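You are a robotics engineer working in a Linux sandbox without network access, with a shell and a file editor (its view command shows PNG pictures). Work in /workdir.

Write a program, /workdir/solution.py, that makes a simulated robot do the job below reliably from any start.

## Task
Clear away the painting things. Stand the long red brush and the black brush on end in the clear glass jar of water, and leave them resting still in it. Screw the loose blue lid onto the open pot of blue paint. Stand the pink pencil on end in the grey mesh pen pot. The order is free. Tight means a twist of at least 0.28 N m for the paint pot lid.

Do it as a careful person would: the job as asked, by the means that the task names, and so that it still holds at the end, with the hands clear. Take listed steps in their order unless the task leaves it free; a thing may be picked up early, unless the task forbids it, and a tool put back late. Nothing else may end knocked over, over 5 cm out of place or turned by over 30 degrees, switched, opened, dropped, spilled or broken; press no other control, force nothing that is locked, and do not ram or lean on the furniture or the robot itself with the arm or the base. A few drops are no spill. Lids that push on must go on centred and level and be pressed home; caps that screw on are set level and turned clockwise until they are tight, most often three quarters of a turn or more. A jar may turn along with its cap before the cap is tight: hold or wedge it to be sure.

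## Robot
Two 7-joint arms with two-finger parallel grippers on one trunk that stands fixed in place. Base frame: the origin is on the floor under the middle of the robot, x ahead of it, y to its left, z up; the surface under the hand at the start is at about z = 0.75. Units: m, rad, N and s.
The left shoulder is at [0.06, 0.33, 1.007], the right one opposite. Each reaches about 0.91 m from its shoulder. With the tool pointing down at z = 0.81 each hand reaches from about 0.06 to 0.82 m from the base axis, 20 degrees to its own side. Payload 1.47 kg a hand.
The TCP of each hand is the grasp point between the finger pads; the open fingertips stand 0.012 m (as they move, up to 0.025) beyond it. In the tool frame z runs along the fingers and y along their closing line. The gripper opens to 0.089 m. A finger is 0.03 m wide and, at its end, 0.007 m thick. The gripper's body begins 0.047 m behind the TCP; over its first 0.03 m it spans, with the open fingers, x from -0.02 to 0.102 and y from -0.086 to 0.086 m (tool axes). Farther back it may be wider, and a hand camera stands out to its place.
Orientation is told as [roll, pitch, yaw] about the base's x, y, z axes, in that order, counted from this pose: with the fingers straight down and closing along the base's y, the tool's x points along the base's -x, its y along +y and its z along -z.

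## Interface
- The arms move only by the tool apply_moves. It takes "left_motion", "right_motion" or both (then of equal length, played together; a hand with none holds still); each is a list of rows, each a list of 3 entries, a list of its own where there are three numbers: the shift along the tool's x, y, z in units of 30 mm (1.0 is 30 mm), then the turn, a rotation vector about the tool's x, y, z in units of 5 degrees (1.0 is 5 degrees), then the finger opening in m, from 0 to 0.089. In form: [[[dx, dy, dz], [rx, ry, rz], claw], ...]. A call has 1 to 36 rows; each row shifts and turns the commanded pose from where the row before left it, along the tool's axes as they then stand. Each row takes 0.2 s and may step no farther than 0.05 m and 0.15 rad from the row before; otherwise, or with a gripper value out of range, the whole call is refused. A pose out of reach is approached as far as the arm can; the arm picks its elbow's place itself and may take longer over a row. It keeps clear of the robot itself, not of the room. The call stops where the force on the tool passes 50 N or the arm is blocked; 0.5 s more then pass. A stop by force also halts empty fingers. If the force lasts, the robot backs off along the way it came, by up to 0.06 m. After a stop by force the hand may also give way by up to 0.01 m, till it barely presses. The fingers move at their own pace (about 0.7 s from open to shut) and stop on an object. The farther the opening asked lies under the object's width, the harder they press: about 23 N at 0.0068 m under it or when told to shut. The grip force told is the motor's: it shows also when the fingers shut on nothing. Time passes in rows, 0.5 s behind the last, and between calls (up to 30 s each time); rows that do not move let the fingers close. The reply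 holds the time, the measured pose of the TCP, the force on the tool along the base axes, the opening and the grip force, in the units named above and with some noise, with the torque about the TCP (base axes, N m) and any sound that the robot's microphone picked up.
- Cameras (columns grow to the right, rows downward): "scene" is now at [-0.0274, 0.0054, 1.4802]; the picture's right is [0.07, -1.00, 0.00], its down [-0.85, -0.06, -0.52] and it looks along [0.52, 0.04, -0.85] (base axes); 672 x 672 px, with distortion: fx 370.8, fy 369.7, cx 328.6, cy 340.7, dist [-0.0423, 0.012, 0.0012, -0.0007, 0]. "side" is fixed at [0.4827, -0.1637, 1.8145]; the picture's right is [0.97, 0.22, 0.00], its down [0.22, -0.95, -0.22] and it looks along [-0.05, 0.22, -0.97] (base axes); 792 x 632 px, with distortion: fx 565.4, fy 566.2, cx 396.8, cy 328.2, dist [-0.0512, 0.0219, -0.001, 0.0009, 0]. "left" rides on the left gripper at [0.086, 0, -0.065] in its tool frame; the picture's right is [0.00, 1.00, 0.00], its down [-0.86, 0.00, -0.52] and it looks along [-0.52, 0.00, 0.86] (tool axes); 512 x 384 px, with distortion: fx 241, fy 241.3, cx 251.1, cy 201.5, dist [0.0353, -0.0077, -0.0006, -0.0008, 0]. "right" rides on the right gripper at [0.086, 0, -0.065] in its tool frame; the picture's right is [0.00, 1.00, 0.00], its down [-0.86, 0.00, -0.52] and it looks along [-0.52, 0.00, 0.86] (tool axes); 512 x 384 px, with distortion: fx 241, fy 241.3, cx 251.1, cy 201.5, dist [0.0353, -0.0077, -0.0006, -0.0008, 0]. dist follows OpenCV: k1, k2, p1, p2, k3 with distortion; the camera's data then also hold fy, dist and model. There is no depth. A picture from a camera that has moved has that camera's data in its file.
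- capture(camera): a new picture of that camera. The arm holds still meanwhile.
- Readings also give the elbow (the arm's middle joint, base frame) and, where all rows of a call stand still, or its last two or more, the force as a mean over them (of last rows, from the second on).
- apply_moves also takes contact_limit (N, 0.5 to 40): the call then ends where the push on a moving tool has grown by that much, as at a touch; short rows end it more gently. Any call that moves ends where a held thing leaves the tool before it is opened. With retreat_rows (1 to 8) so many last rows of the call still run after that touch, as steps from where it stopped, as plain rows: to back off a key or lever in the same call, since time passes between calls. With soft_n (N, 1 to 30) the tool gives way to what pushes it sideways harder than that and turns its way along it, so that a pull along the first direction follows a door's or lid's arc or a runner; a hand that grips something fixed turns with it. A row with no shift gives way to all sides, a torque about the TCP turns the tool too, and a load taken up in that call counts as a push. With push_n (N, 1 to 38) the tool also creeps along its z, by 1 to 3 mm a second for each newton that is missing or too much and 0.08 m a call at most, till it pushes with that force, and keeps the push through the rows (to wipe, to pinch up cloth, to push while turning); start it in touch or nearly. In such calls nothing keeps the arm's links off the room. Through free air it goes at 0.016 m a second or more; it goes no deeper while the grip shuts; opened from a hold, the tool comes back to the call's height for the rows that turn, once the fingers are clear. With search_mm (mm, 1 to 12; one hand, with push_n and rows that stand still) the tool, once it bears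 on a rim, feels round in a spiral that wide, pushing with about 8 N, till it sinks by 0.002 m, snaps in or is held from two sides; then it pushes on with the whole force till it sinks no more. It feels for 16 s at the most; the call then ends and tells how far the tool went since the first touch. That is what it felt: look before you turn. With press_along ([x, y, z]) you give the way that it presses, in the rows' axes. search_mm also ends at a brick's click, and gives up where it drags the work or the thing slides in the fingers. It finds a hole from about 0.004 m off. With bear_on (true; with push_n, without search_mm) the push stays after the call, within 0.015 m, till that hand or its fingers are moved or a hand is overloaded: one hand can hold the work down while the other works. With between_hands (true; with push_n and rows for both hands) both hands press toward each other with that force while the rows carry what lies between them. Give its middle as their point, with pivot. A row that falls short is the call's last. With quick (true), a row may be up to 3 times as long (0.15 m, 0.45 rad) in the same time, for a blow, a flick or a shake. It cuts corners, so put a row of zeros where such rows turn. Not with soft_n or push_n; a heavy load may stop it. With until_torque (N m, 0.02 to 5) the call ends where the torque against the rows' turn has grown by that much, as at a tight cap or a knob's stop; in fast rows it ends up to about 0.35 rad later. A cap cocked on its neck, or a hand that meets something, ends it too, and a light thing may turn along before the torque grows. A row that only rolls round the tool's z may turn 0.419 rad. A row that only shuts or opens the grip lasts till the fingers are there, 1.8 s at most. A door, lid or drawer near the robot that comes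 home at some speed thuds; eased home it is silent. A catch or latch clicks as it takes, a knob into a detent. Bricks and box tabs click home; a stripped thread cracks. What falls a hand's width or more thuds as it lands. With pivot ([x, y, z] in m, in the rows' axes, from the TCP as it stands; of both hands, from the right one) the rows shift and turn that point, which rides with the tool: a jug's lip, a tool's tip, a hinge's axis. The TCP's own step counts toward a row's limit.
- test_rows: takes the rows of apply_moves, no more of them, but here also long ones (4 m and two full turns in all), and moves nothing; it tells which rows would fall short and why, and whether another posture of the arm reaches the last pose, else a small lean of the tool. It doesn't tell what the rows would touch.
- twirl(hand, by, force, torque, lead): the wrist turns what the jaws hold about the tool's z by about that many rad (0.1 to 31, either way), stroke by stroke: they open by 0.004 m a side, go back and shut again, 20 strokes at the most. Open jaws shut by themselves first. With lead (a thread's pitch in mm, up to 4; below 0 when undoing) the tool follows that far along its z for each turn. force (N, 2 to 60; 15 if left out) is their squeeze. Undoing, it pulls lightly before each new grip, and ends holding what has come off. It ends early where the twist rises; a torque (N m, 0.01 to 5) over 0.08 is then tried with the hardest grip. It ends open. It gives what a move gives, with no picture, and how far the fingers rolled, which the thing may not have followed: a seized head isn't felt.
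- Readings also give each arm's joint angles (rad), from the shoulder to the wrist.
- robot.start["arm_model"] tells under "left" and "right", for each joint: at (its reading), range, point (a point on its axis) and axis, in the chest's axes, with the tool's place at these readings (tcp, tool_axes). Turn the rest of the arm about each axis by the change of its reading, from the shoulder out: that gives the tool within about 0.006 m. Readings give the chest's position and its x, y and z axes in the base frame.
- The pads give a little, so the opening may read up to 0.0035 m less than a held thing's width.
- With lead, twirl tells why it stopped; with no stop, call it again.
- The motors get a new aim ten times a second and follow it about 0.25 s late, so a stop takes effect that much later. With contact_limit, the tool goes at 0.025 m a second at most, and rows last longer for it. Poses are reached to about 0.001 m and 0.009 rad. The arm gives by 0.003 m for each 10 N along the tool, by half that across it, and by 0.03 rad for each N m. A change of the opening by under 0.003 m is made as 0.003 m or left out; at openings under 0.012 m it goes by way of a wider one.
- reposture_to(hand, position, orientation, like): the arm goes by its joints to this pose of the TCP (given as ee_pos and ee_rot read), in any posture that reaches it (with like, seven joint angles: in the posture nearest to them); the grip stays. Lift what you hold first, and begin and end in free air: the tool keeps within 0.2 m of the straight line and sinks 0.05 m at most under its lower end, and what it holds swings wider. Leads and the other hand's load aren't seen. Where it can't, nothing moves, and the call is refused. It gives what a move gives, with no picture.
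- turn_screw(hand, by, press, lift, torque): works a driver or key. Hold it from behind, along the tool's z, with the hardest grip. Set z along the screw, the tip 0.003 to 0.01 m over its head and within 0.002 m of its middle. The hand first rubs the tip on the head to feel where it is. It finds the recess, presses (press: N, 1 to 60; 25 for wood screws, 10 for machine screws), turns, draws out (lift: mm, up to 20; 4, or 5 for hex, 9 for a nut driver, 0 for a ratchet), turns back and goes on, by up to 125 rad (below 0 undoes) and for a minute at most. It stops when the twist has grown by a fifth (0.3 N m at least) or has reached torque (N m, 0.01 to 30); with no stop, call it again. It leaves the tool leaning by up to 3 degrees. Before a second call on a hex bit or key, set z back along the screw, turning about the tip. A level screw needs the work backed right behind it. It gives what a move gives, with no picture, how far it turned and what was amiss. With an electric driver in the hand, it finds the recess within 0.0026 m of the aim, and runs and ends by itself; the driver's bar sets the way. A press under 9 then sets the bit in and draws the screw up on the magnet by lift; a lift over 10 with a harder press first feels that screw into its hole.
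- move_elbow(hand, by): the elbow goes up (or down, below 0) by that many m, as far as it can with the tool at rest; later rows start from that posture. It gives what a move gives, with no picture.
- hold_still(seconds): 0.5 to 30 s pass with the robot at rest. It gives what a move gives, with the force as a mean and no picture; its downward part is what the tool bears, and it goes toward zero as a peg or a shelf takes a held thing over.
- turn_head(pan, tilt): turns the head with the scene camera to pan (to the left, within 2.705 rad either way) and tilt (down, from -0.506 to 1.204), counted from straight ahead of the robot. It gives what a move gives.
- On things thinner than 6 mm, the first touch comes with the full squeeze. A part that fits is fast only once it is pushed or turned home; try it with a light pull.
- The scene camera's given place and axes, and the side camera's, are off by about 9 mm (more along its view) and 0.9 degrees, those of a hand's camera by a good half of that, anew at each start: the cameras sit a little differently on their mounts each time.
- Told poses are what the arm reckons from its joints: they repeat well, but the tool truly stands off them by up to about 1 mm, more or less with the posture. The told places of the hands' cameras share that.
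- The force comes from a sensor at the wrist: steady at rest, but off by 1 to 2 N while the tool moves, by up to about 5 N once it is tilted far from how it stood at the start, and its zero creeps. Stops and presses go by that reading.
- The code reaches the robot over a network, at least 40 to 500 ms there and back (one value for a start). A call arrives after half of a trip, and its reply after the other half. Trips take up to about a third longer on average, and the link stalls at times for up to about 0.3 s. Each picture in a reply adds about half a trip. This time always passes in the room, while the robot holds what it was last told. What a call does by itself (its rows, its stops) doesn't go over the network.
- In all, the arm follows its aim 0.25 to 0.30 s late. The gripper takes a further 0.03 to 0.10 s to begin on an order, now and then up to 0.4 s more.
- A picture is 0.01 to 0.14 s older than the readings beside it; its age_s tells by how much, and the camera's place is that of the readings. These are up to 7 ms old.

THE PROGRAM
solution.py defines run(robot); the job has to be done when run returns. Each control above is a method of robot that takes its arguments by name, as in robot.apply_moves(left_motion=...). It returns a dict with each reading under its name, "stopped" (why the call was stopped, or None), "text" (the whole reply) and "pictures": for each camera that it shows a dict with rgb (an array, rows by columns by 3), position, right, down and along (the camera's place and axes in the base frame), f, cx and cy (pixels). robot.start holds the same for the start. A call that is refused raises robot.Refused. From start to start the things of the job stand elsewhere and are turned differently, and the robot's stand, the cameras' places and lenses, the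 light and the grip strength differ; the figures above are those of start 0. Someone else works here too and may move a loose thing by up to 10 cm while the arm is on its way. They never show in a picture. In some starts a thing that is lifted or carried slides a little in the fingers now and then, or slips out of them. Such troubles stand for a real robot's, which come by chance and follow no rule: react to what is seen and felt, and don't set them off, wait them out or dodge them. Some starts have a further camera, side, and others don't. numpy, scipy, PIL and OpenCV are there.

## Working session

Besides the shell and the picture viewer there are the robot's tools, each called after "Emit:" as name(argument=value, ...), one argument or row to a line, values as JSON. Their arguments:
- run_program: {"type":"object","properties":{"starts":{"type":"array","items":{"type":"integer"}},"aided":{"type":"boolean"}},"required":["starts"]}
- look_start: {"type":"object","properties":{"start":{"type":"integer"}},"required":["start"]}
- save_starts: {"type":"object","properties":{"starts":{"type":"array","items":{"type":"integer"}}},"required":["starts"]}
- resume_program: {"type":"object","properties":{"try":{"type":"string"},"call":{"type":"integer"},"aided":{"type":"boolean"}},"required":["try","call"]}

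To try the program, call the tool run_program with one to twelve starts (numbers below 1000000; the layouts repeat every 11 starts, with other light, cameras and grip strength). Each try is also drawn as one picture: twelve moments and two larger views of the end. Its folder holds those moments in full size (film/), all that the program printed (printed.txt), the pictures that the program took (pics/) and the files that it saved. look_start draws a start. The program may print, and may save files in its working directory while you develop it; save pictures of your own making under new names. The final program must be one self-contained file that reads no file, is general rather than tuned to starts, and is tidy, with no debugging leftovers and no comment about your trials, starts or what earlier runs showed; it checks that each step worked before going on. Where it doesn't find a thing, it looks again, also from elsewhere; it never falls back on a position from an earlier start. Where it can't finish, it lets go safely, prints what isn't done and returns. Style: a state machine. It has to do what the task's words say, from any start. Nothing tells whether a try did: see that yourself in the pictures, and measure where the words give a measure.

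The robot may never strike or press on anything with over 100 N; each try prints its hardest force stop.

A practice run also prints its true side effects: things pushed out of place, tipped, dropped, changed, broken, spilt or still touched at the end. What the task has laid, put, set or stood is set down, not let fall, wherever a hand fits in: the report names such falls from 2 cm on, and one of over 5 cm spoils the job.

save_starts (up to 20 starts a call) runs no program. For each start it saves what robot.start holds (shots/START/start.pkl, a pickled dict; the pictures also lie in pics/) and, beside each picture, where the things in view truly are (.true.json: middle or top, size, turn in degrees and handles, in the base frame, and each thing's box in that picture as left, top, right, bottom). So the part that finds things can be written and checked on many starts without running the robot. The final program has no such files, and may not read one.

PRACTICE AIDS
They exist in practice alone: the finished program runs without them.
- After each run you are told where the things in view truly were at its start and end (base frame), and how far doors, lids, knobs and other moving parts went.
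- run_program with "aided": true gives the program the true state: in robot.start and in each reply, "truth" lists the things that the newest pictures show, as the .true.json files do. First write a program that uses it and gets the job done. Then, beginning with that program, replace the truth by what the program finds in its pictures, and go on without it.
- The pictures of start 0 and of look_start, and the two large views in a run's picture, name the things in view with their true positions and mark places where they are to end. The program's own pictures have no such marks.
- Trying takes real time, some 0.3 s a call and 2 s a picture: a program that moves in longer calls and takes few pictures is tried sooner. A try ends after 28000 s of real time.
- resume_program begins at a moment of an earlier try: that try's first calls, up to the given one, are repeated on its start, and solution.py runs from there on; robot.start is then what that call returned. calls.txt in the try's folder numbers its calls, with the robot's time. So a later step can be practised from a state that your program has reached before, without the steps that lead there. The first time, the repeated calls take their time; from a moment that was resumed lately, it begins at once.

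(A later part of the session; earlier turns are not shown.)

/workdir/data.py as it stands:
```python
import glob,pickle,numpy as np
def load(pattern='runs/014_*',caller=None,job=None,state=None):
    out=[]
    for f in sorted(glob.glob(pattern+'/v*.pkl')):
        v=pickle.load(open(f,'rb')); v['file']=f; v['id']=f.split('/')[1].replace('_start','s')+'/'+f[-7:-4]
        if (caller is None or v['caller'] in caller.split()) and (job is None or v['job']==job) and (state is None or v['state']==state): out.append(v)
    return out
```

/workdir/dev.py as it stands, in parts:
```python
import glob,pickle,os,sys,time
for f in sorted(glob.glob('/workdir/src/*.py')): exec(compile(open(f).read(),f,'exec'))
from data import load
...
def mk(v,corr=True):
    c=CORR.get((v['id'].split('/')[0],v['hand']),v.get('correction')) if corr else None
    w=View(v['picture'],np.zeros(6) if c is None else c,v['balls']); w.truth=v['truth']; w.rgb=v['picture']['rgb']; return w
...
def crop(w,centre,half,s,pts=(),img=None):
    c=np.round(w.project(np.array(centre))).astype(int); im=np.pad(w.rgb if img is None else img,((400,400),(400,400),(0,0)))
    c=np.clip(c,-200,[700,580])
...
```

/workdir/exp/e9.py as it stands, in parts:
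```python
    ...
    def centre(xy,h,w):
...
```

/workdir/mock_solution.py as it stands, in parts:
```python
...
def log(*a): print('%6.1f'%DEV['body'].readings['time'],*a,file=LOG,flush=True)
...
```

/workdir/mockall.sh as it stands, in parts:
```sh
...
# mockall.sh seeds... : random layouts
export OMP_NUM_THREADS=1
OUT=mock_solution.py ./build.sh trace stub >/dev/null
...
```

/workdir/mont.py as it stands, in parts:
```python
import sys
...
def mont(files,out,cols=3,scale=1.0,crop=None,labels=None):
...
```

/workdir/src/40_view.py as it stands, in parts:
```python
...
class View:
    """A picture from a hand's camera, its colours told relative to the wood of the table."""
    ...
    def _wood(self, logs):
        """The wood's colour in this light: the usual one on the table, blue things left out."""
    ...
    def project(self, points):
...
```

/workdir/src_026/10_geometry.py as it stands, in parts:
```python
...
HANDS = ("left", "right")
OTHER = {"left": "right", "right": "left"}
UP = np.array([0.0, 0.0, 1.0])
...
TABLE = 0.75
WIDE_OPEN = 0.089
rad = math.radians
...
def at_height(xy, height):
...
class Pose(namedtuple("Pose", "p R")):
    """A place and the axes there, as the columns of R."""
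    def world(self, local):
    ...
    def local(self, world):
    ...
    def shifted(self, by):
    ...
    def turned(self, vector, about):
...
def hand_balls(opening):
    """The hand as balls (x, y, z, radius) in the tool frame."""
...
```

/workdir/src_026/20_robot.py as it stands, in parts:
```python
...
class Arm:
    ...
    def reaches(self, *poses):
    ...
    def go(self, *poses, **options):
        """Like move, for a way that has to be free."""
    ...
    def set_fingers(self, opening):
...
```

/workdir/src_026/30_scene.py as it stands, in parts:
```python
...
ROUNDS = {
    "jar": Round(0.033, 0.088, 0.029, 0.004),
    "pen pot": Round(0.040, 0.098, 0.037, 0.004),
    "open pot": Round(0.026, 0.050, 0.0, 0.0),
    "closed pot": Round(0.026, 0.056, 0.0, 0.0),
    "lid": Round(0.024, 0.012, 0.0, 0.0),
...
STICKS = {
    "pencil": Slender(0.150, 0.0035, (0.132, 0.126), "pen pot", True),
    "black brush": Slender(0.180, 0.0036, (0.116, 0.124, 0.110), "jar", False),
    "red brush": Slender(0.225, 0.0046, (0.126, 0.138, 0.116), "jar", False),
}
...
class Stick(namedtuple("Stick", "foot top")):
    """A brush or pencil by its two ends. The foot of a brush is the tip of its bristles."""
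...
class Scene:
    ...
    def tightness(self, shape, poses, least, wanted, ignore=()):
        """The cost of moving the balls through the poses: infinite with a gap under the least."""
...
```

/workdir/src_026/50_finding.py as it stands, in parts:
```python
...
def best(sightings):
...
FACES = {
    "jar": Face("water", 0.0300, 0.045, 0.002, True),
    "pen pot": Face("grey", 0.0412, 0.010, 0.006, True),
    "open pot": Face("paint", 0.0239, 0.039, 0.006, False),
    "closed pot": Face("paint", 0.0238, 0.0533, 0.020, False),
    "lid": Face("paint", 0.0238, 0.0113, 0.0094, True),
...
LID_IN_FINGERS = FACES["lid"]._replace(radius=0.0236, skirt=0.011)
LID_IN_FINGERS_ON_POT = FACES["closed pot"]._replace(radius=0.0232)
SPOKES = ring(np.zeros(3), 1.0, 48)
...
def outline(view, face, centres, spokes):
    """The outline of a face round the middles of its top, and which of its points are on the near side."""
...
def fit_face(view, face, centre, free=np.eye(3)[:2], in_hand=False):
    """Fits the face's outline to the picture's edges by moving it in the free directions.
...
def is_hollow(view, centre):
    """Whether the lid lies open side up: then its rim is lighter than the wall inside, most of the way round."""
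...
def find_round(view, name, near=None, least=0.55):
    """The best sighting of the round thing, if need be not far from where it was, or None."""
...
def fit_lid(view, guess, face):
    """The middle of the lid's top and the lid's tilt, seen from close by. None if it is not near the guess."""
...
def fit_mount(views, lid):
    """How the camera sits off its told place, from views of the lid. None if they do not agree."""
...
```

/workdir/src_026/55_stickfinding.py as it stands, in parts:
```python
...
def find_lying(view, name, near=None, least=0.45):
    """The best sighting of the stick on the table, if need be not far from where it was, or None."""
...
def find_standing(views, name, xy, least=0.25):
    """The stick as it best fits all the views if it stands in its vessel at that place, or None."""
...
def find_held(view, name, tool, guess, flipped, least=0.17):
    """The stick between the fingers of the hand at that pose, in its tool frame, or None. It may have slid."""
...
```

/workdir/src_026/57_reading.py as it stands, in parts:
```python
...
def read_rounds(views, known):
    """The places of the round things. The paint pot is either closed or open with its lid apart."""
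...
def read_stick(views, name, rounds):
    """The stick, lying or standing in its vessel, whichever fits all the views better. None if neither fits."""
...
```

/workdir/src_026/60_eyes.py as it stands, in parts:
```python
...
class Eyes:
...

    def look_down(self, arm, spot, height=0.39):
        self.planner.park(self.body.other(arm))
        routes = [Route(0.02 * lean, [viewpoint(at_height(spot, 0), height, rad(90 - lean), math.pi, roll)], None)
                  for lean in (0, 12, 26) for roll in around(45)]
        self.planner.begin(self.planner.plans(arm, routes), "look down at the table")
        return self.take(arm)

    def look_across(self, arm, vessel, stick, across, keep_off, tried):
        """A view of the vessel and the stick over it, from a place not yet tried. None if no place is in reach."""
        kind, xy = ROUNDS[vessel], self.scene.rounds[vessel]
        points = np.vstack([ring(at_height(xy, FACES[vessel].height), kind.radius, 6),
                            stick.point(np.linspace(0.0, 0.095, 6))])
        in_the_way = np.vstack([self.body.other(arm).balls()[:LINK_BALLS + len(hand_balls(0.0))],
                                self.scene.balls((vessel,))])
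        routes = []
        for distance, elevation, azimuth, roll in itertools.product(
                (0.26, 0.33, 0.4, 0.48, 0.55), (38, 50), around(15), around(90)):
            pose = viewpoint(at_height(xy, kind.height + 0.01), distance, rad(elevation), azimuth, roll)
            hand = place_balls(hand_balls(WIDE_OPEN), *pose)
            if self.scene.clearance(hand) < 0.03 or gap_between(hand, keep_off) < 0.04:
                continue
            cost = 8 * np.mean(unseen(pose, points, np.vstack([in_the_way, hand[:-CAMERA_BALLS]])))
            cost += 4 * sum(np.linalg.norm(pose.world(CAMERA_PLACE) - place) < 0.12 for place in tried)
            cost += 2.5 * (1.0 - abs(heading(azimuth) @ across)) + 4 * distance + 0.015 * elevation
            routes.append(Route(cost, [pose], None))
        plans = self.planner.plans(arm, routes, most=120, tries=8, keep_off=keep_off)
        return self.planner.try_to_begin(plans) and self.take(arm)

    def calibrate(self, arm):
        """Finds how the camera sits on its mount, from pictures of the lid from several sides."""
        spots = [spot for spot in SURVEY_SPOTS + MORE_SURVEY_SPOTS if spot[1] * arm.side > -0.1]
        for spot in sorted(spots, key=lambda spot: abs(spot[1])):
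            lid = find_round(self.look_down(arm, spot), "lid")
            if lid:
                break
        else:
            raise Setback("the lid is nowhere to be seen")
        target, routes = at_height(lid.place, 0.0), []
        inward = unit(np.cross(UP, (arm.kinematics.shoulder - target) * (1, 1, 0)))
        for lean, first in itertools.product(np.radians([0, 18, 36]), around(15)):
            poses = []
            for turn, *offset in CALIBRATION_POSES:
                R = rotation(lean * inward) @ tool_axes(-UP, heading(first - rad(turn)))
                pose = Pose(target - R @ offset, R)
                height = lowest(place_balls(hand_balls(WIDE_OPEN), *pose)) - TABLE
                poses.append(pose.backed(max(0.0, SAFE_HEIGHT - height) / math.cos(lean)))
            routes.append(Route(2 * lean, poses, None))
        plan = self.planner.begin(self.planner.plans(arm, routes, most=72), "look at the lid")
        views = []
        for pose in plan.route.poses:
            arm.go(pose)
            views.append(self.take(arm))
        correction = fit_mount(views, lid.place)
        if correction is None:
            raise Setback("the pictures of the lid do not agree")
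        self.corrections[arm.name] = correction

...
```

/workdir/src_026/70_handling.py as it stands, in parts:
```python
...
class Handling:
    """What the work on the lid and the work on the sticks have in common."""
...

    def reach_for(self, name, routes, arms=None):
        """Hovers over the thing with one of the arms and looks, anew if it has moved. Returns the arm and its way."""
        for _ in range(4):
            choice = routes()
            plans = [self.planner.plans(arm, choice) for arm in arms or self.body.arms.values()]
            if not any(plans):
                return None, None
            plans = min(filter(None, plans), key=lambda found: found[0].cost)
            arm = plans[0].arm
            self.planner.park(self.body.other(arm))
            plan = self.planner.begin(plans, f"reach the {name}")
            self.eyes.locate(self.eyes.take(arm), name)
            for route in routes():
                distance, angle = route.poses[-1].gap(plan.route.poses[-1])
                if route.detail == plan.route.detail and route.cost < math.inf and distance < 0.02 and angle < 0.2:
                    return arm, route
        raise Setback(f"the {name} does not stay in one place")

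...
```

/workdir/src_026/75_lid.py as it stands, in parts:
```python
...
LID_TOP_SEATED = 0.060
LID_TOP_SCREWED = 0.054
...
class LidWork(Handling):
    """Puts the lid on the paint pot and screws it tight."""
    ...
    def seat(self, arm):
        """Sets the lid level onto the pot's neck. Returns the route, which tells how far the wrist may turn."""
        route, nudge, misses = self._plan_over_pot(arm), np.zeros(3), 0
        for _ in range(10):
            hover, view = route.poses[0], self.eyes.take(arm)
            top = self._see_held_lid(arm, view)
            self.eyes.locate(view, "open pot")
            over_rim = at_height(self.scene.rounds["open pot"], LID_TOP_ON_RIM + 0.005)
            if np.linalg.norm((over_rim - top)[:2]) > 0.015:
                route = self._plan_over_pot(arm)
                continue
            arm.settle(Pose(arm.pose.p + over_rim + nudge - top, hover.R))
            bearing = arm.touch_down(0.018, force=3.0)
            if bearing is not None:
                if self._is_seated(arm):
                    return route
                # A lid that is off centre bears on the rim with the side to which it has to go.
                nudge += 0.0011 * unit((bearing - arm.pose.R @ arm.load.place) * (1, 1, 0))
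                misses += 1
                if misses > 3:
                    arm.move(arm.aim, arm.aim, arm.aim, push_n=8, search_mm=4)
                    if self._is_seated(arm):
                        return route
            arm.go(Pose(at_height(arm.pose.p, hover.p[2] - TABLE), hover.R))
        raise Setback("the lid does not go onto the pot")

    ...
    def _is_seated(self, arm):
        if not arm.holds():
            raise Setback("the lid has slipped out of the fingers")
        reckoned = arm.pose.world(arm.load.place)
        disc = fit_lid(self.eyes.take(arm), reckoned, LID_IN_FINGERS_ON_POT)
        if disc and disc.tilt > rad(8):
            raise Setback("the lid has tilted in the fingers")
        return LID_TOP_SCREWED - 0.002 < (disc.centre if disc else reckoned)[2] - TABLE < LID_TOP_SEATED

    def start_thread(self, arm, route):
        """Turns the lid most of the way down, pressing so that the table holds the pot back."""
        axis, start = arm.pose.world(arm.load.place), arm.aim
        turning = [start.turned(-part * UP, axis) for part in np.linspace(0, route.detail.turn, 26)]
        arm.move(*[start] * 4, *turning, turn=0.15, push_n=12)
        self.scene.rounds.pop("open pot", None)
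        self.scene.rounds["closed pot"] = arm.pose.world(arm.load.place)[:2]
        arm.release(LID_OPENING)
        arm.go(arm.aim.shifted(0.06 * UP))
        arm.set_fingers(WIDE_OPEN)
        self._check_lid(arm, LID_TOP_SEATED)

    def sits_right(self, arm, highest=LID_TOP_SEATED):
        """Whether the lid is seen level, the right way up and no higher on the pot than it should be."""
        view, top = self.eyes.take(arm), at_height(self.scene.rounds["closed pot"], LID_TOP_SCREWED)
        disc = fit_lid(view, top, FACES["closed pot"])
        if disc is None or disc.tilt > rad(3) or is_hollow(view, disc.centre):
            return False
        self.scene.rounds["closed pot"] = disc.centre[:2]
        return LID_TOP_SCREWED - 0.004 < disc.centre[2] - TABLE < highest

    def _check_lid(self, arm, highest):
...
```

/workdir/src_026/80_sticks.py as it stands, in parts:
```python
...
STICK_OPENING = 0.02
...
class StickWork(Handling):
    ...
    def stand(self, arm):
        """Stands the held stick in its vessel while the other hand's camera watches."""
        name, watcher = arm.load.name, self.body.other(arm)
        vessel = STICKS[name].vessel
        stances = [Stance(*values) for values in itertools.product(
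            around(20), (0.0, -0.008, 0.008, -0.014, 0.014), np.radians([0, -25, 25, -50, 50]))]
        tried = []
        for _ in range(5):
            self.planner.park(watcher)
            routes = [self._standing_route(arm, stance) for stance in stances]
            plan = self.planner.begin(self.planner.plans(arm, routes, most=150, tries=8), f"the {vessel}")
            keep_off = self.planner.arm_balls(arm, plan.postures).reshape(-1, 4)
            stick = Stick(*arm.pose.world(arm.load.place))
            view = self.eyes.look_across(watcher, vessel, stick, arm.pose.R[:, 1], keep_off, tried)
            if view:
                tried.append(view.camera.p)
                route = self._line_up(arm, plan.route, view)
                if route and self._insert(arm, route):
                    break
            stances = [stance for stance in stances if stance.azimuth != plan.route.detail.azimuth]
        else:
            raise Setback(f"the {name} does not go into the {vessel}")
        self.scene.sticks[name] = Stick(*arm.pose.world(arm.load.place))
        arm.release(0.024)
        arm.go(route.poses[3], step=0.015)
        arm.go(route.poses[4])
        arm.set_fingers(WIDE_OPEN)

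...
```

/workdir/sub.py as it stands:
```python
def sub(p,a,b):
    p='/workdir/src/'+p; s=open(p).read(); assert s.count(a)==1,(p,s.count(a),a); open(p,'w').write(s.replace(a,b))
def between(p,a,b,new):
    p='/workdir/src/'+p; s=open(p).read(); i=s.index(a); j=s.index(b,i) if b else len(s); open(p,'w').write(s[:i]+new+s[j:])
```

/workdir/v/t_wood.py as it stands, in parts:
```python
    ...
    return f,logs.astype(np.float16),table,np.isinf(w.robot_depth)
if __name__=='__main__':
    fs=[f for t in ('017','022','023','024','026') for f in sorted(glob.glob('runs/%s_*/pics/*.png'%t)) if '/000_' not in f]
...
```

```bash
cd /workdir && cat > v/t_cast.py <<'E'
# usage: t_cast.py PATTERN VARIANTS [kinds]  -> replays all perception with recoloured pictures; pickles results
import os; os.environ['OMP_NUM_THREADS']='1'; os.environ['OPENBLAS_NUM_THREADS']='1'
import sys; sys.path.insert(0,'/workdir')
from dev import *
from multiprocessing import Pool
cv2.setNumThreads(1)
VAR={'base':(None,None,0),'blue':(-0.05,None,0),'warm':(0.6,None,0),'dark':(None,85,0),'bright':(None,205,0),'green':(None,None,0.1),'magenta':(None,None,-0.1),'bluebright':(0.04,190,0),'bluedark':(0.04,100,0)}
def wood_of(v):
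    w=View(v['picture'],np.zeros(6),v['balls']); return w._wood(np.log(v['picture']['rgb'].astype(np.float32)+8))
def recolour(v,wood,var):
    rb,level,green=VAR[var]; d=0 if rb is None else rb-(wood[0]-wood[2]); e=0 if level is None else np.log(level+8)-wood[1]
    d*=1.06
    p=dict(v['picture']); p['rgb']=np.clip(np.round(p['rgb']*np.exp([d/2+e-green/2,e+green/2,-d/2+e-green/2])),0,255).astype(np.uint8)
    w=View(p,np.zeros(6) if v['correction'] is None else v['correction'],v['balls']); w.rgb=p['rgb']; return w
def woods(V): return {h:np.median([wood_of(v) for v in V if v['hand']==h and v['state']=='calibrate'],axis=0) for h in HANDS}
def S(s): return s and (s.score,np.ravel(s.place))
def D(s): return s and (s.tilt,np.ravel(s.centre))
def replay(arg):
    d,var,kinds=arg; V=load(d); W=woods(V); out={}
    on=lambda k: not kinds or k in kinds
    for i,v in enumerate(V):
        c,job,R=v['caller'],v['job'],v['rounds']; new=lambda u=v: recolour(u,W[u['hand']],var)
        first=i==0 or V[i-1]['caller']!=c or V[i-1]['state']!=v['state']
        a=v['arms'][v['hand']]; o=v['arms'][OTHER[v['hand']]]; key=lambda n:(v['id'],n)
        if c=='look_down' and v['state']=='calibrate' and on('mount'):
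            s=find_round(new(),'lid'); out[key('lid0')]=S(s)
            if s and V[i+1]['caller']=='calibrate':
                m=fit_mount([new(u) for u in V[i+1:i+6]],s.place); out[key('mount')]=None if m is None else (0,np.append(m[:3],0.1*m[3:]))
        elif c=='look_down' and first and v['state']=='survey' and on('survey'):
            views=[new(u) for u in V[i:i+4]]; rounds=read_rounds(views,V[i+3]['rounds'])
            for n in ROUNDS: out[key('survey '+n)]=(0,rounds[n]) if n in rounds else None
            for n in STICKS:
                s=read_stick(views,n,rounds); out[key('survey '+n)]=s and (s.score,s.place.middle*(0.3 if s.place.stands else 1))
        elif c=='reach_for' and on('hover'):
            if job in STICKS:
                s=find_lying(new(),job,Stick(*v['sticks'][job]),0.42); out[key('hover '+job)]=s and (s.score,s.place.middle)
            elif 'lid' in R: out[key('hover lid')]=S(find_round(new(),'lid',R['lid'],0.48))
        elif c=='take' and on('lid'): out[key('hollow')]=(0,np.array([1.0*is_hollow(new(),at_height(R['lid'],0.012))]))
        elif c in('seat','_is_seated') and on('lid') and a['load']:
            w=new(); top=Pose(a['p'],a['R']).world(a['load'][1])
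            out[key('fit '+c)]=D(fit_lid(w,top,LID_IN_FINGERS if c=='seat' else LID_IN_FINGERS_ON_POT))
            if c=='seat': out[key('open pot')]=S(find_round(w,'open pot',R['open pot'],0.48))
        elif c=='sits_right' and on('lid'):
            w=new(); s=fit_lid(w,at_height(R['closed pot'],LID_TOP_SCREWED),FACES['closed pot']); out[key('fit sits')]=D(s)
            if s: out[key('hollow on pot')]=(0,np.array([1.0*is_hollow(w,s.centre)]))
        elif c=='tighten' and on('lid'): out[key('closed pot')]=S(find_round(new(),'closed pot',R['closed pot'],0.48))
        elif c in('look_across','_line_up') and o['load'] and on('held'):
            w=new(); vs=STICKS[job].vessel
            s=best(find_held(w,job,Pose(o['p'],o['R']),Stick(*o['load'][1]),f) for f in (False,True)[:1+STICKS[job].either_end])
            out[key('held '+job)]=s and (s.score,s.place.foot*0.5)
            out[key('across '+vs)]=S(find_round(w,vs,R[vs],0.48))
        elif c=='check' and first and on('check'):
            s=find_standing([new(),new(V[i+1])],job,R[STICKS[job].vessel]); out[key('check '+job)]=s and (s.score,s.place.middle*0.3)
    return out
if __name__=='__main__':
    ds=sorted(d for p in sys.argv[1].split(',') for d in glob.glob(p)); kinds=sys.argv[3].split(',') if len(sys.argv)>3 else None
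    for var in sys.argv[2].split(','):
        with Pool(2) as p: outs=p.map(replay,[(d,var,kinds) for d in ds],1)
        f='/tmp/cast_%s.pkl'%var; out=pickle.load(open(f,'rb')) if os.path.exists(f) else {}
        for o in outs: out.update(o)
        pickle.dump(out,open(f,'wb')); print(var,'done',flush=True)
E
cat > v/t_cast2.py <<'E'
import pickle,sys,collections,numpy as np
B=pickle.load(open('/tmp/cast_base.pkl','rb'))
for var in sys.argv[1].split(','):
    O=pickle.load(open('/tmp/cast_%s.pkl'%var,'rb')); print('==',var); G=collections.defaultdict(list)
    for k in O:
        if k in B: G[k[1]].append(k)
    for n,ks in sorted(G.items()):
        lost=[k[0] for k in ks if B[k] and not O[k]]; new=[k[0] for k in ks if O[k] and not B[k]]
        e=sorted([(round(1e3*float(np.abs(B[k][1]-O[k][1]).max()),1),k[0]) for k in ks if B[k] and O[k]],reverse=True)
        sc=[O[k][0] for k in ks if O[k]] or [0]
        if var=='base': print('%-20s n %3d none %2d score min %.2f med %.2f max %.2f'%(n,len(ks),sum(not O[k] for k in ks),min(sc),np.median(sc),max(sc)))
        elif lost or new or (e and e[0][0]>(1.0 if n[:3] in('fit','ope','mou') else 4)): print('%-20s n %3d lost %d %s new %d min %.2f max %.2f err med %s %s'%(n,len(ks),len(lost),lost[:2],len(new),min(sc),max(sc),e and e[len(e)//2][0],e[:2]))
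E
rm -f /tmp/cast_*.pkl; time python3 v/t_cast.py 'runs/023_*' base,blue && python3 v/t_cast2.py base,blue
```

```text
base done
blue done
== base
across jar           n  23 none  0 score min 0.62 med 0.77 max 0.98
across pen pot       n  12 none  0 score min 0.75 med 0.84 max 0.92
check black brush    n  11 none  0 score min 0.89 med 1.04 max 1.17
check pencil         n  11 none  0 score min 1.37 med 1.51 max 1.66
check red brush      n  11 none  0 score min 0.96 med 1.24 max 1.36
closed pot           n  22 none  0 score min 1.00 med 1.00 max 1.00
fit _is_seated       n  11 none  0 score min 0.00 med 0.01 max 0.04
fit seat             n  11 none  0 score min 0.01 med 0.02 max 0.05
fit sits             n  22 none  0 score min 0.00 med 0.01 max 0.01
held black brush     n  12 none  0 score min 0.39 med 0.56 max 0.65
held pencil          n  12 none  0 score min 0.55 med 0.65 max 0.75
held red brush       n  11 none  0 score min 0.36 med 0.53 max 0.70
hollow               n  11 none  0 score min 0.00 med 0.00 max 0.00
hollow on pot        n  22 none  0 score min 0.00 med 0.00 max 0.00
hover black brush    n  16 none  0 score min 0.68 med 0.74 max 0.82
hover lid            n  11 none  0 score min 0.96 med 1.00 max 1.00
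hover pencil         n  11 none  0 score min 0.86 med 0.88 max 0.91
hover red brush      n  12 none  0 score min 0.75 med 0.86 max 0.89
lid0                 n  22 none  0 score min 0.92 med 1.00 max 1.00
mount                n  22 none  0 score min 0.00 med 0.00 max 0.00
open pot             n  11 none  0 score min 1.00 med 1.00 max 1.00
survey black brush   n  28 none  2 score min 0.42 med 1.02 max 1.73
survey closed pot    n  28 none 11 score min 0.00 med 0.00 max 0.00
survey jar           n  28 none  0 score min 0.00 med 0.00 max 0.00
survey lid           n  28 none 17 score min 0.00 med 0.00 max 0.00
survey open pot      n  28 none 17 score min 0.00 med 0.00 max 0.00
survey pen pot       n  28 none  0 score min 0.00 med 0.00 max 0.00
survey pencil        n  28 none  0 score min 1.18 med 1.78 max 2.62
survey red brush     n  28 none  0 score min 0.62 med 1.16 max 2.42
== blue
fit _is_seated       n  11 lost 0 [] new 0 min 0.01 max 0.06 err med 0.4 [(5.8, '023s63/019'), (2.3, '023s56/019')]
fit sits             n  22 lost 0 [] new 0 min 0.00 max 0.03 err med 0.6 [(1.8, '023s57/023'), (1.4, '023s59/023')]
held black brush     n  12 lost 0 [] new 0 min 0.40 max 0.65 err med 0.1 [(9.6, '023s64/032'), (0.4, '023s62/032')]
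mount                n  22 lost 0 [] new 0 min 0.00 max 0.00 err med 0.2 [(1.1, '023s57/006'), (0.8, '023s66/006')]
survey black brush   n  28 lost 1 ['023s62/012'] new 0 min 0.30 max 1.61 err med 0.1 [(6.8, '023s56/050'), (2.8, '023s56/032')]
survey jar           n  28 lost 0 [] new 0 min 0.00 max 0.00 err med 0.1 [(5.4, '023s61/045'), (2.3, '023s65/012')]
real	3m42.657s
user	6m38.896s
sys	0m12.809s
```

```bash
cd /workdir && time python3 v/t_cast.py 'runs/023_*' warm,dark,bright,green && python3 v/t_cast2.py warm,dark,bright,green
```

```text
warm done
dark done
bright done
green done
== warm
fit _is_seated       n  11 lost 0 [] new 0 min 0.01 max 0.04 err med 0.4 [(3.0, '023s63/019'), (1.8, '023s62/019')]
survey jar           n  28 lost 0 [] new 0 min 0.00 max 0.00 err med 0.1 [(5.4, '023s61/045'), (2.2, '023s63/012')]
survey lid           n  28 lost 0 [] new 0 min 0.00 max 0.00 err med 0.1 [(6.3, '023s61/012'), (2.2, '023s63/012')]
== dark
fit _is_seated       n  11 lost 0 [] new 0 min 0.00 max 0.04 err med 0.4 [(2.7, '023s62/019'), (2.5, '023s64/019')]
survey jar           n  28 lost 0 [] new 0 min 0.00 max 0.00 err med 0.2 [(5.5, '023s61/045'), (2.6, '023s65/034')]
== bright
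fit _is_seated       n  11 lost 0 [] new 0 min 0.00 max 0.04 err med 0.1 [(1.5, '023s62/019'), (0.8, '023s64/019')]
fit sits             n  22 lost 0 [] new 0 min 0.00 max 0.03 err med 1.3 [(1.8, '023s58/020'), (1.7, '023s56/023')]
hover pencil         n  11 lost 0 [] new 0 min 0.73 max 0.89 err med 0.5 [(14.6, '023s64/024'), (1.1, '023s59/024')]
mount                n  22 lost 0 [] new 0 min 0.00 max 0.00 err med 0.9 [(1.5, '023s65/006'), (1.5, '023s56/006')]
survey pencil        n  28 lost 0 [] new 0 min 1.20 max 2.43 err med 0.2 [(16.1, '023s60/012'), (2.4, '023s61/012')]
== green
fit _is_seated       n  11 lost 0 [] new 0 min 0.00 max 0.04 err med 0.1 [(2.8, '023s63/019'), (0.5, '023s62/019')]
real	7m29.737s
user	13m31.738s
sys	0m23.177s
```

```bash
cd /workdir && cat > v/t_seated.py <<'E'
import sys; sys.path.insert(0,'/workdir/v')
from t_cast import *
ims=[];lab=[]
for d in sorted(glob.glob('runs/02[234]_*')+glob.glob('runs/017_*')):
    V=load(d); W=woods(V)
    for v in V:
        if v['caller']!='_is_seated': continue
        a=v['arms'][v['hand']]; top=Pose(a['p'],a['R']).world(a['load'][1]); row=[]
        for var in ('base','blue','warm','dark','bright'):
            w=recolour(v,W[v['hand']],var); s=fit_lid(w,top,LID_IN_FINGERS_ON_POT)
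            row.append('  -  ' if s is None else '%5.1f'%(1e3*(s.centre[2]-TABLE)))
            if v['id'] in('023s63/019','023s62/019') and var in('base','blue','warm'):
                pts,_=outline(w,LID_IN_FINGERS_ON_POT,s.centre-0.0007*UP,SPOKES)
                ims.append(crop(w,top,110,2,[(w.project(pts),(0,255,0))])); lab.append(v['id']+' '+var+row[-1])
        print(v['id'],'reckoned %.1f'%(1e3*(top[2]-TABLE)),*row)
mont(ims,'v/a.png',3,1.0,labels=lab)
E
python3 v/t_seated.py
```

```text
017s34/018 reckoned 56.5  55.9  54.7  56.0  55.9  56.0
017s35/018 reckoned 56.5  58.5  58.4  58.6  58.5  58.6
017s36/018 reckoned 56.9  56.2  55.3  57.1  55.9  56.9
017s37/018 reckoned 56.9  57.2  57.8  57.6  57.3  57.2
017s38/018 reckoned 62.9  62.8  62.0  63.2  63.1  63.0
017s38/020 reckoned 63.2  63.1  63.3  63.2  63.1  63.0
017s38/022 reckoned 57.2  57.5  57.2  57.4  57.4  57.7
017s39/018 reckoned 58.0  58.0  57.9  58.1  58.0  57.9
017s40/018 reckoned 57.3  55.3  51.8  56.6  56.1  56.0
017s41/018 reckoned 57.3  56.0  54.6  56.3  55.7  55.9
017s42/018 reckoned 56.9  56.5  57.1  56.8  56.5  56.5
017s43/018 reckoned 56.4  57.4  58.9  57.5  57.3  57.4
017s44/020 reckoned 57.5  57.4  56.4  57.5  57.4  57.4
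022s45/019 reckoned 57.8  57.1  57.3  57.2  57.2  56.9
022s46/019 reckoned 57.4  56.6  56.6  56.8  56.5  56.7
022s47/019 reckoned 62.3  63.3  63.2  63.4  63.2  63.3
022s47/021 reckoned 57.6  57.6  57.6  57.6  57.5  57.6
022s48/019 reckoned 57.4  56.0  56.1  56.4  56.1  56.0
022s49/019 reckoned 57.6  56.4  56.3  56.8  56.8  56.7
022s50/019 reckoned 57.3  58.3  58.2  58.4  58.4  58.3
022s51/019 reckoned 57.6  55.4  55.4  56.9  56.1  56.4
022s52/019 reckoned 57.2  56.8  55.7  57.6  57.3  56.5
022s53/019 reckoned 57.6  56.2  56.2  57.2  57.1  57.0
022s54/019 reckoned 56.9  56.8  56.9  57.1  56.9  56.9
022s55/019 reckoned 62.0  63.1  63.0  63.3  63.0  63.2
022s55/021 reckoned 57.2  57.9  57.5  58.2  57.4  57.8
023s56/019 reckoned 57.5  57.4  55.7  57.6  57.1  57.4
023s57/019 reckoned 57.6  56.2  56.3  56.4  55.9  56.2
023s58/019 reckoned 58.1  57.6  57.4  57.7  57.6  57.5
023s59/019 reckoned 57.4  56.1  56.1  56.5  56.1  56.1
023s60/019 reckoned 57.6  57.2  55.9  57.6  55.7  57.1
023s61/019 reckoned 58.1  58.8  58.7  58.9  58.8  58.9
023s62/019 reckoned 57.8  55.9  54.9  57.1  54.1  56.9
023s63/019 reckoned 57.7  53.6  49.4  55.8  52.8  54.0
023s64/019 reckoned 57.3  57.0  56.8  57.4  55.2  57.6
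023s65/019 reckoned 56.6  57.1  57.3  57.3  57.1  57.0
023s66/019 reckoned 57.6  57.1  57.0  57.4  57.1  57.2
024s1001/019 reckoned 58.4  57.2  57.3  57.4  57.3  57.3
024s10019/019 reckoned 57.4  56.6  55.2  56.6  56.5  56.1
024s11021/019 reckoned 62.5  61.9  61.9  62.1  62.0  61.9
024s11021/021 reckoned 64.4  62.2  61.9  62.5  62.2  62.2
024s11021/023 reckoned 57.2  57.2  57.4  57.3  57.1  57.1
024s2003/019 reckoned 56.7  56.8  57.0  57.1  56.8  56.7
024s3005/019 reckoned 57.4  55.2  55.3  54.8  54.9  55.7
024s4007/019 reckoned 57.7  57.7  57.6  57.8  57.8  57.7
024s5009/019 reckoned 57.0  56.3  56.3  56.7  56.3  56.3
024s6011/019 reckoned 57.6  56.8  56.7  57.2  56.7  57.3
024s7013/019 reckoned 57.9  58.1  57.9  58.1  58.1  58.1
024s8015/019 reckoned 57.6  54.3  52.3  55.9  55.3  55.0
024s9017/019 reckoned 57.9  56.7  56.3  56.9  56.9  56.7
```

View /workdir/v/a.png

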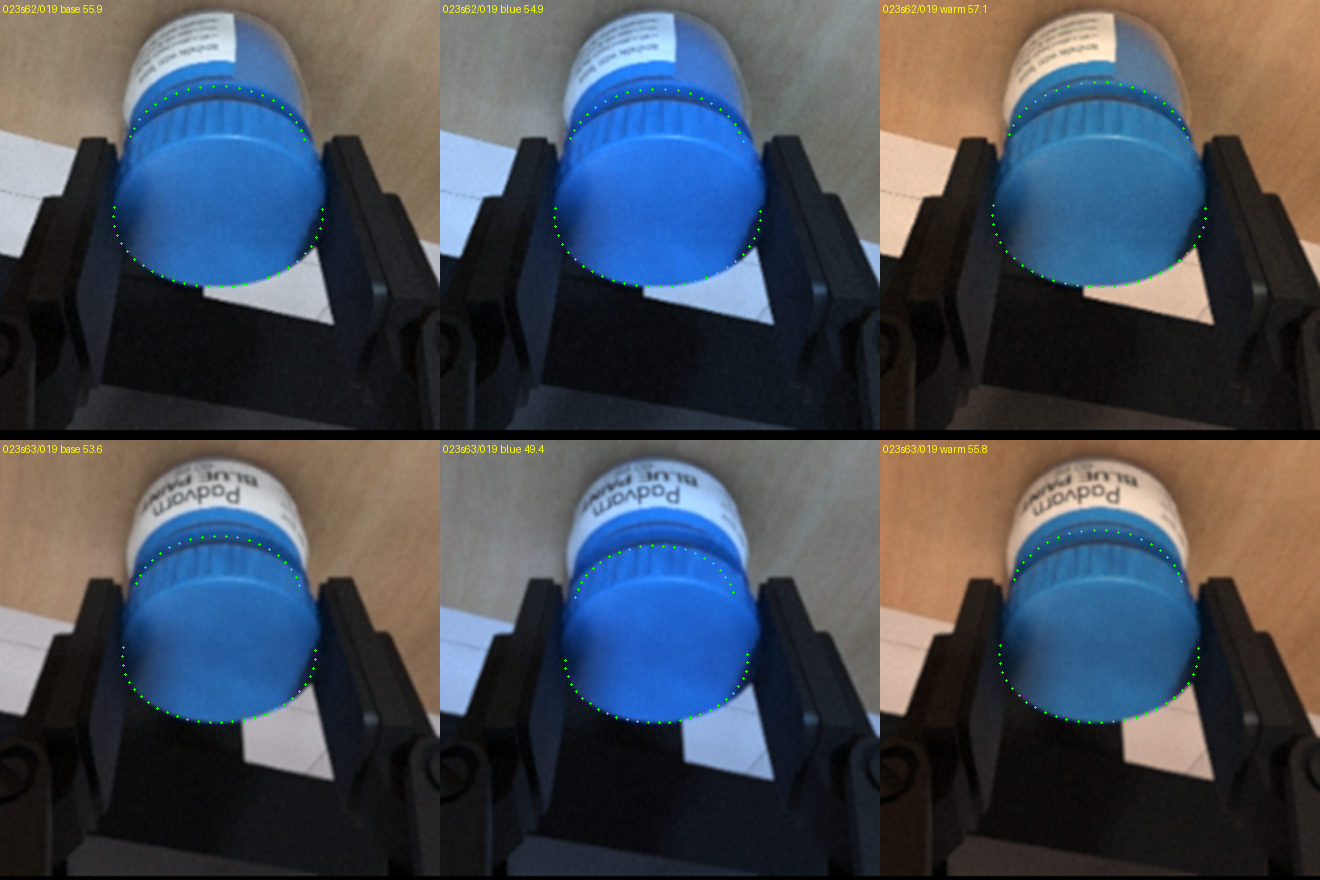

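```bash
cd /workdir && python3 - <<'E'
from sub import *
sub('75_lid.py','''        return LID_TOP_SCREWED - 0.002 < (disc.centre if disc else reckoned)[2] - TABLE < LID_TOP_SEATED
''','''        height = max(reckoned[2], disc.centre[2] if disc else TABLE) - TABLE
        return LID_TOP_SCREWED - 0.002 < height < LID_TOP_SEATED
''')
E
cat > v/t_sits.py <<'E'
import sys; sys.path.insert(0,'/workdir/v')
from t_cast import *
import collections
def one(d):
    V=load(d); W=woods(V); out=[]
    for var in ('base','blue','warm','dark','bright','bluebright'):
        for v in V:
            c=v['caller']; a=v['arms'][v['hand']]
            if c=='sits_right':
                w=recolour(v,W[v['hand']],var); s=fit_lid(w,at_height(v['rounds']['closed pot'],LID_TOP_SCREWED),FACES['closed pot'])
                out.append((v['state'],var,v['id'],None if s is None else (1e3*(s.centre[2]-TABLE),np.degrees(s.tilt),is_hollow(w,s.centre))))
            elif c=='seat':
                w=recolour(v,W[v['hand']],var); P=Pose(a['p'],a['R']); s=fit_lid(w,P.world(a['load'][1]),LID_IN_FINGERS)
                out.append(('in hand',var,v['id'],None if s is None else (1e3*P.local(s.centre)[2],np.degrees(s.tilt),False)))
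    return out
if __name__=='__main__':
    with Pool(2) as p: rows=sum(p.map(one,sorted(glob.glob('runs/02[234]_*')+glob.glob('runs/017_*')),1),[])
    G=collections.defaultdict(list)
    for st,var,i,r in rows: G[st,var].append((i,r))
    for k,rs in sorted(G.items()):
        z=np.array([r for i,r in rs if r]); print(k,len(rs),'none',[i for i,r in rs if not r],'z',np.round(np.percentile(z[:,0],[0,5,50,95,100]),1),'tilt',np.round(np.percentile(z[:,1],[50,95,100]),1),'hollow',int(z[:,2].sum()))
E
time python3 v/t_sits.py
```

```text
('in hand', 'base') 50 none [] z [ 5.5  9.5 10.5 11.6 11.8] tilt [1.2 2.4 3. ] hollow 0
('in hand', 'blue') 50 none [] z [ 5.1  9.2 10.4 11.3 11.8] tilt [1.3 2.3 2.7] hollow 0
('in hand', 'bluebright') 50 none [] z [ 5.4  9.1 10.2 11.2 11.7] tilt [1.5 2.4 2.8] hollow 0
('in hand', 'bright') 50 none [] z [ 5.5  9.4 10.4 11.5 11.7] tilt [1.4 2.3 3.1] hollow 0
('in hand', 'dark') 50 none [] z [ 5.5  9.5 10.5 11.6 11.7] tilt [1.1 2.4 3. ] hollow 0
('in hand', 'warm') 50 none [] z [ 5.5  9.6 10.6 11.5 11.8] tilt [1.  2.2 3.2] hollow 0
('start_thread', 'base') 33 none [] z [53.5 53.8 54.4 55.  56.1] tilt [0.4 0.9 1. ] hollow 0
('start_thread', 'blue') 33 none [] z [53.1 53.6 54.4 56.  56.6] tilt [0.6 1.2 1.5] hollow 0
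('start_thread', 'bluebright') 33 none [] z [54.2 54.4 55.8 56.6 57.1] tilt [1.  2.1 2.3] hollow 0
('start_thread', 'bright') 33 none ['024s5009/020'] z [53.8 54.3 55.5 56.3 56.4] tilt [0.7 2.1 3.3] hollow 0
('start_thread', 'dark') 33 none ['024s11021/024'] z [53.6 53.7 54.5 55.1 55.9] tilt [0.3 0.6 0.9] hollow 0
('start_thread', 'warm') 33 none ['024s11021/024'] z [53.7 53.9 54.7 55.3 55.5] tilt [0.4 1.  1.3] hollow 0
('tighten', 'base') 33 none [] z [52.  52.1 52.6 53.4 53.6] tilt [0.5 0.8 0.9] hollow 0
('tighten', 'blue') 33 none [] z [52.3 52.5 53.3 54.1 54.4] tilt [0.5 0.8 0.9] hollow 0
('tighten', 'bluebright') 33 none [] z [52.9 53.4 54.3 55.2 55.4] tilt [0.6 0.9 1. ] hollow 0
('tighten', 'bright') 33 none [] z [52.5 52.8 53.7 54.5 54.8] tilt [0.5 0.9 1. ] hollow 0
('tighten', 'dark') 33 none [] z [52.  52.1 52.7 53.5 53.6] tilt [0.4 0.8 0.9] hollow 0
('tighten', 'warm') 33 none [] z [51.9 52.  52.6 53.5 53.7] tilt [0.5 0.8 0.9] hollow 0
real	0m32.022s
user	0m55.079s
sys	0m7.093s
```

```bash
cd /workdir && cat > v/m9.py <<'E'
import sys; sys.path.insert(0,'/workdir/v')
from t_cast import *
ims=[];lab=[];scs=[]
face=FACES['closed pot']
for d in sorted(glob.glob('runs/02[234]_*')):
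    V=load(d); W=woods(V)
    for v in V:
        if v['caller']!='sits_right': continue
        g=at_height(v['rounds']['closed pot'],LID_TOP_SCREWED)
        w=recolour(v,W[v['hand']],'base'); s=fit_lid(w,g,face); f=fit_face(w,face,s.centre,np.eye(3),True); scs.append((round(f.score,2),v['id'],v['state']))
        if v['id'] in('024s11021/024','024s5009/020'):
            for var in('base','dark','bright'):
                w=recolour(v,W[v['hand']],var); f=fit_face(w,face,s.centre,np.eye(3),True)
                ims.append(crop(w,g,70,3,[(f.rim.edges,(0,255,0))])); lab.append('%s %s %.2f'%(v['id'],var,f.score))
print(sorted(scs)[:12])
mont(ims,'v/a.png',3,1.0,labels=lab)
E
python3 v/m9.py
```

```text
[(0.82, '024s11021/024', 'start_thread'), (0.86, '023s59/020', 'start_thread'), (1.0, '022s45/020', 'start_thread'), (1.0, '022s45/023', 'tighten'), (1.0, '022s46/020', 'start_thread'), (1.0, '022s46/023', 'tighten'), (1.0, '022s47/022', 'start_thread'), (1.0, '022s47/025', 'tighten'), (1.0, '022s48/020', 'start_thread'), (1.0, '022s48/023', 'tighten'), (1.0, '022s49/020', 'start_thread'), (1.0, '022s49/023', 'tighten')]
```

View /workdir/v/a.png

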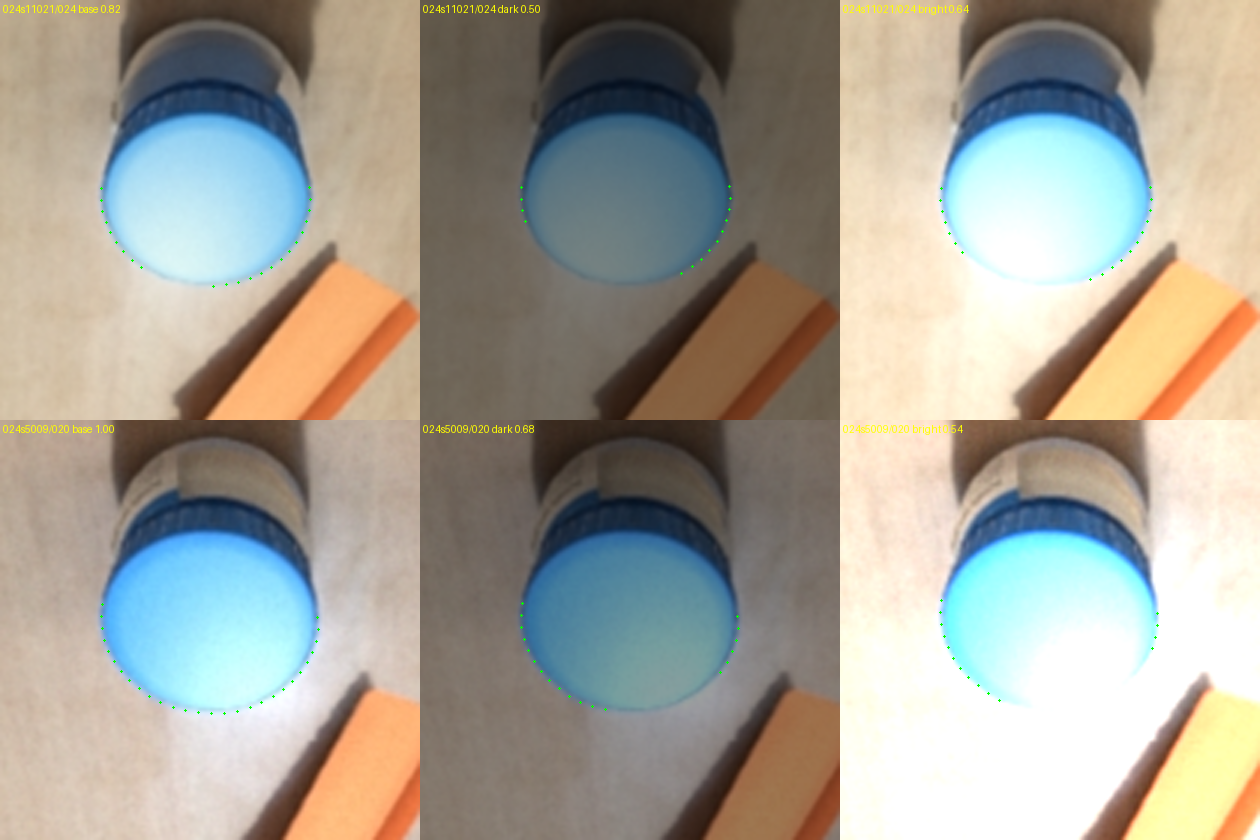

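```bash
cd /workdir && python3 - <<'E'
from sub import *
sub('75_lid.py','''        arm.set_fingers(WIDE_OPEN)
        self._check_lid(arm, LID_TOP_SEATED)
''','''        arm.set_fingers(WIDE_OPEN)
        if not self.sits_right(arm):
            # The lamp's glare may wash out the lid's rim, so it is looked at from another side too.
            arm.go(arm.aim.turned(min(route.detail.turn, rad(60)) * UP, axis))
            self._check_lid(arm, LID_TOP_SEATED)
''')
E
cat > exp/inject_glare.py <<'E'
# ---- dev: the first look at the threaded lid fails; the first grip of each brush is off lengthwise
ONCE=set()
def once(x):
    if x in ONCE: return False
    ONCE.add(x); return True
_sr=LidWork.sits_right
def sr(self,arm,highest=LID_TOP_SEATED):
    r=_sr(self,arm,highest)
    return False if once('glare') else r
LidWork.sits_right=sr
_rf=Handling.reach_for
def rf(self,name,routes,arms=None):
    arm,route=_rf(self,name,routes,arms)
    if arm and name in STICKS and once(name):
        by={'pencil':-0.06,'black brush':-0.05,'red brush':0.06}[name]; d=by*route.poses[2].R[:,0]
        poses=[p.shifted(d) for p in route.poses]
        if self.scene.tightness(hand_balls(STICK_OPENING),poses,0.003,0.015,('table',name))<math.inf and arm.reaches(*poses[1:]):
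            print('inject',name,by); route=route._replace(poses=poses); self.scene.sticks[name]=Stick(*(np.array(self.scene.sticks[name])+d))
    return arm,route
Handling.reach_for=rf
E
./build.sh trace inject_glare
```

```text
2272 solution.py
```

Emit:
run_program(
  starts=[77,73,70],
  aided=true,
)

```text
start 77: the program ran to its end; ended at 560 s after 350 calls; force stops 0; side effects: none; picture: runs/027_start77/film.png
truly, at the start (base frame, m): art brush middle [0.508, 0.383, 0.755], turned 42.0 degrees; rinsing jar middle [0.44, 0.105, 0.794], turned 127.0 degrees; paste brush middle [0.569, -0.177, 0.754], turned 178.0 degrees; paint pot middle [0.689, 0.089, 0.775], turned 27.0 degrees; coloured pencil middle [0.718, -0.114, 0.753], turned -123.0 degrees; pen pot middle [0.574, -0.26, 0.799], turned -142.0 degrees; paint pot lid middle [0.5, 0.2, 0.756], turned -90.0 degrees
truly, at the end (base frame, m): art brush middle [0.453, 0.079, 0.851], turned 109.0 degrees; rinsing jar middle [0.44, 0.105, 0.794], turned 127.0 degrees; paste brush middle [0.427, 0.117, 0.831], turned -52.0 degrees; paint pot middle [0.695, 0.089, 0.775], turned 6.0 degrees; coloured pencil middle [0.59, -0.25, 0.821], turned 70.0 degrees; pen pot middle [0.574, -0.26, 0.799], turned -142.0 degrees
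truly, parts that move: black binder clip upper wire turns from 0 (shut) to 160 (open) degrees: -0 at the start, -0 to -0 on the way, -0 at the end; black binder clip jaw turns from 0 (shut) to 38 (open) degrees: -0 at the start, -0 to -0 on the way, -0 at the end; black binder clip lower wire turns from 0 (shut) to 160 (open) degrees: -0 at the start, -0 to -0 on the way, -0 at the end; hot glue rod slides from 0 (shut) to 45 (open) mm: 0 at the start, 0 to 0 on the way, 0 at the end; glue gun trigger slides from 0 (shut) to 10 (open) mm: -0 at the start, -0 to -0 on the way, -0 at the end
the lid is tight at a twist of 0.49 N m
inject pencil -0.06
TAKE_STICK: the pencil has been moved along its length
inject black brush -0.05
SHIFT_STICK: the fingers did not close on the black brush where they should
inject red brush 0.06
TAKE_STICK: the fingers did not close on the red brush where they should
done: screw the lid tight onto the paint pot
done: stand the pencil in the pen pot
done: stand the black brush in the jar
done: stand the red brush in the jar

start 73: the program ran to its end; ended at 558 s after 341 calls; force stops 0; side effects: none; picture: runs/027_start73/film.png
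truly, at the start (base frame, m): art brush middle [0.589, 0.325, 0.755], turned 140.0 degrees; rinsing jar middle [0.541, 0.112, 0.794], turned -32.0 degrees; paste brush middle [0.349, -0.348, 0.754], turned 99.0 degrees; paint pot middle [0.375, 0.041, 0.775], turned -140.0 degrees; coloured pencil middle [0.6, -0.134, 0.753], turned -138.0 degrees; pen pot middle [0.421, -0.175, 0.799], turned 29.0 degrees; paint pot lid middle [0.45, 0.15, 0.756], turned -90.0 degrees; paper slide middle [0.706, 0.113, 0.761], its own corners [[0.65, 0.158, 0.758], [0.635, 0.123, 0.758], [0.744, 0.082, 0.75], [0.755, 0.107, 0.75]], 75% lying open
truly, at the end (base frame, m): art brush middle [0.568, 0.123, 0.851], turned -165.0 degrees; rinsing jar middle [0.541, 0.112, 0.794], turned -32.0 degrees; paste brush middle [0.53, 0.129, 0.833], turned -91.0 degrees; paint pot middle [0.376, 0.038, 0.775], turned -144.0 degrees; coloured pencil middle [0.424, -0.185, 0.817], turned -79.0 degrees; pen pot middle [0.421, -0.175, 0.799], turned 29.0 degrees
truly, parts that move: black binder clip upper wire turns from 0 (shut) to 160 (open) degrees: -0 at the start, -0 to -0 on the way, -0 at the end; black binder clip jaw turns from 0 (shut) to 38 (open) degrees: -0 at the start, -0 to -0 on the way, -0 at the end; black binder clip lower wire turns from 0 (shut) to 160 (open) degrees: -0 at the start, -0 to -0 on the way, -0 at the end; hot glue rod slides from 0 (shut) to 45 (open) mm: 0 at the start, 0 to 0 on the way, 0 at the end
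the lid is tight at a twist of 0.45 N m
inject pencil -0.06
TAKE_STICK: the pencil has been moved along its length
inject black brush -0.05
TAKE_STICK: the black brush has been moved along its length
STAND_STICK: the right arm was stopped: stopped (right hand): the held thing left the tool; the commanded pose is now the measured one
inject red brush 0.06
TAKE_STICK: the fingers did not close on the red brush where they should
done: screw the lid tight onto the paint pot
done: stand the pencil in the pen pot
done: stand the black brush in the jar
done: stand the red brush in the jar

start 70: the program ran to its end; ended at 628 s after 323 calls; force stops 0; side effects: none; picture: runs/027_start70/film.png
truly, at the start (base frame, m): art brush middle [0.595, 0.184, 0.755], turned -14.0 degrees; rinsing jar middle [0.506, -0.05, 0.794], turned -168.0 degrees; paste brush middle [0.641, -0.309, 0.754], turned 35.0 degrees; paint pot middle [0.68, 0.031, 0.775], turned 68.0 degrees; coloured pencil middle [0.724, -0.159, 0.753], turned 3.0 degrees; pen pot middle [0.499, -0.211, 0.799], turned -76.0 degrees; paint pot lid middle [0.55, 0.1, 0.756], turned -90.0 degrees
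truly, at the end (base frame, m): art brush middle [0.524, -0.072, 0.851], turned 123.0 degrees; rinsing jar middle [0.506, -0.05, 0.794], turned -168.0 degrees; paste brush middle [0.511, -0.068, 0.831], turned 120.0 degrees; paint pot middle [0.681, 0.029, 0.775], turned 55.0 degrees; coloured pencil middle [0.496, -0.203, 0.815], turned -96.0 degrees; pen pot middle [0.499, -0.211, 0.799], turned -76.0 degrees
truly, parts that move: black binder clip jaw turns from 0 (shut) to 38 (open) degrees: -0 at the start, -0 to -0 on the way, -0 at the end; black binder clip upper wire turns from 0 (shut) to 160 (open) degrees: -0 at the start, -0 to -0 on the way, -0 at the end; black binder clip lower wire turns from 0 (shut) to 160 (open) degrees: -0 at the start, -0 to -0 on the way, -0 at the end; glue gun trigger slides from 0 (shut) to 10 (open) mm: -0 at the start, -0 to -0 on the way, -0 at the end
the lid is tight at a twist of 0.50 N m
inject pencil -0.06
TAKE_STICK: the pencil has been moved along its length
inject black brush -0.05
TAKE_STICK: the black brush has been moved along its length
inject red brush 0.06
TAKE_STICK: the fingers did not close on the red brush where they should
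done: screw the lid tight onto the paint pot
done: stand the pencil in the pen pot
done: stand the black brush in the jar
done: stand the red brush in the jar
```

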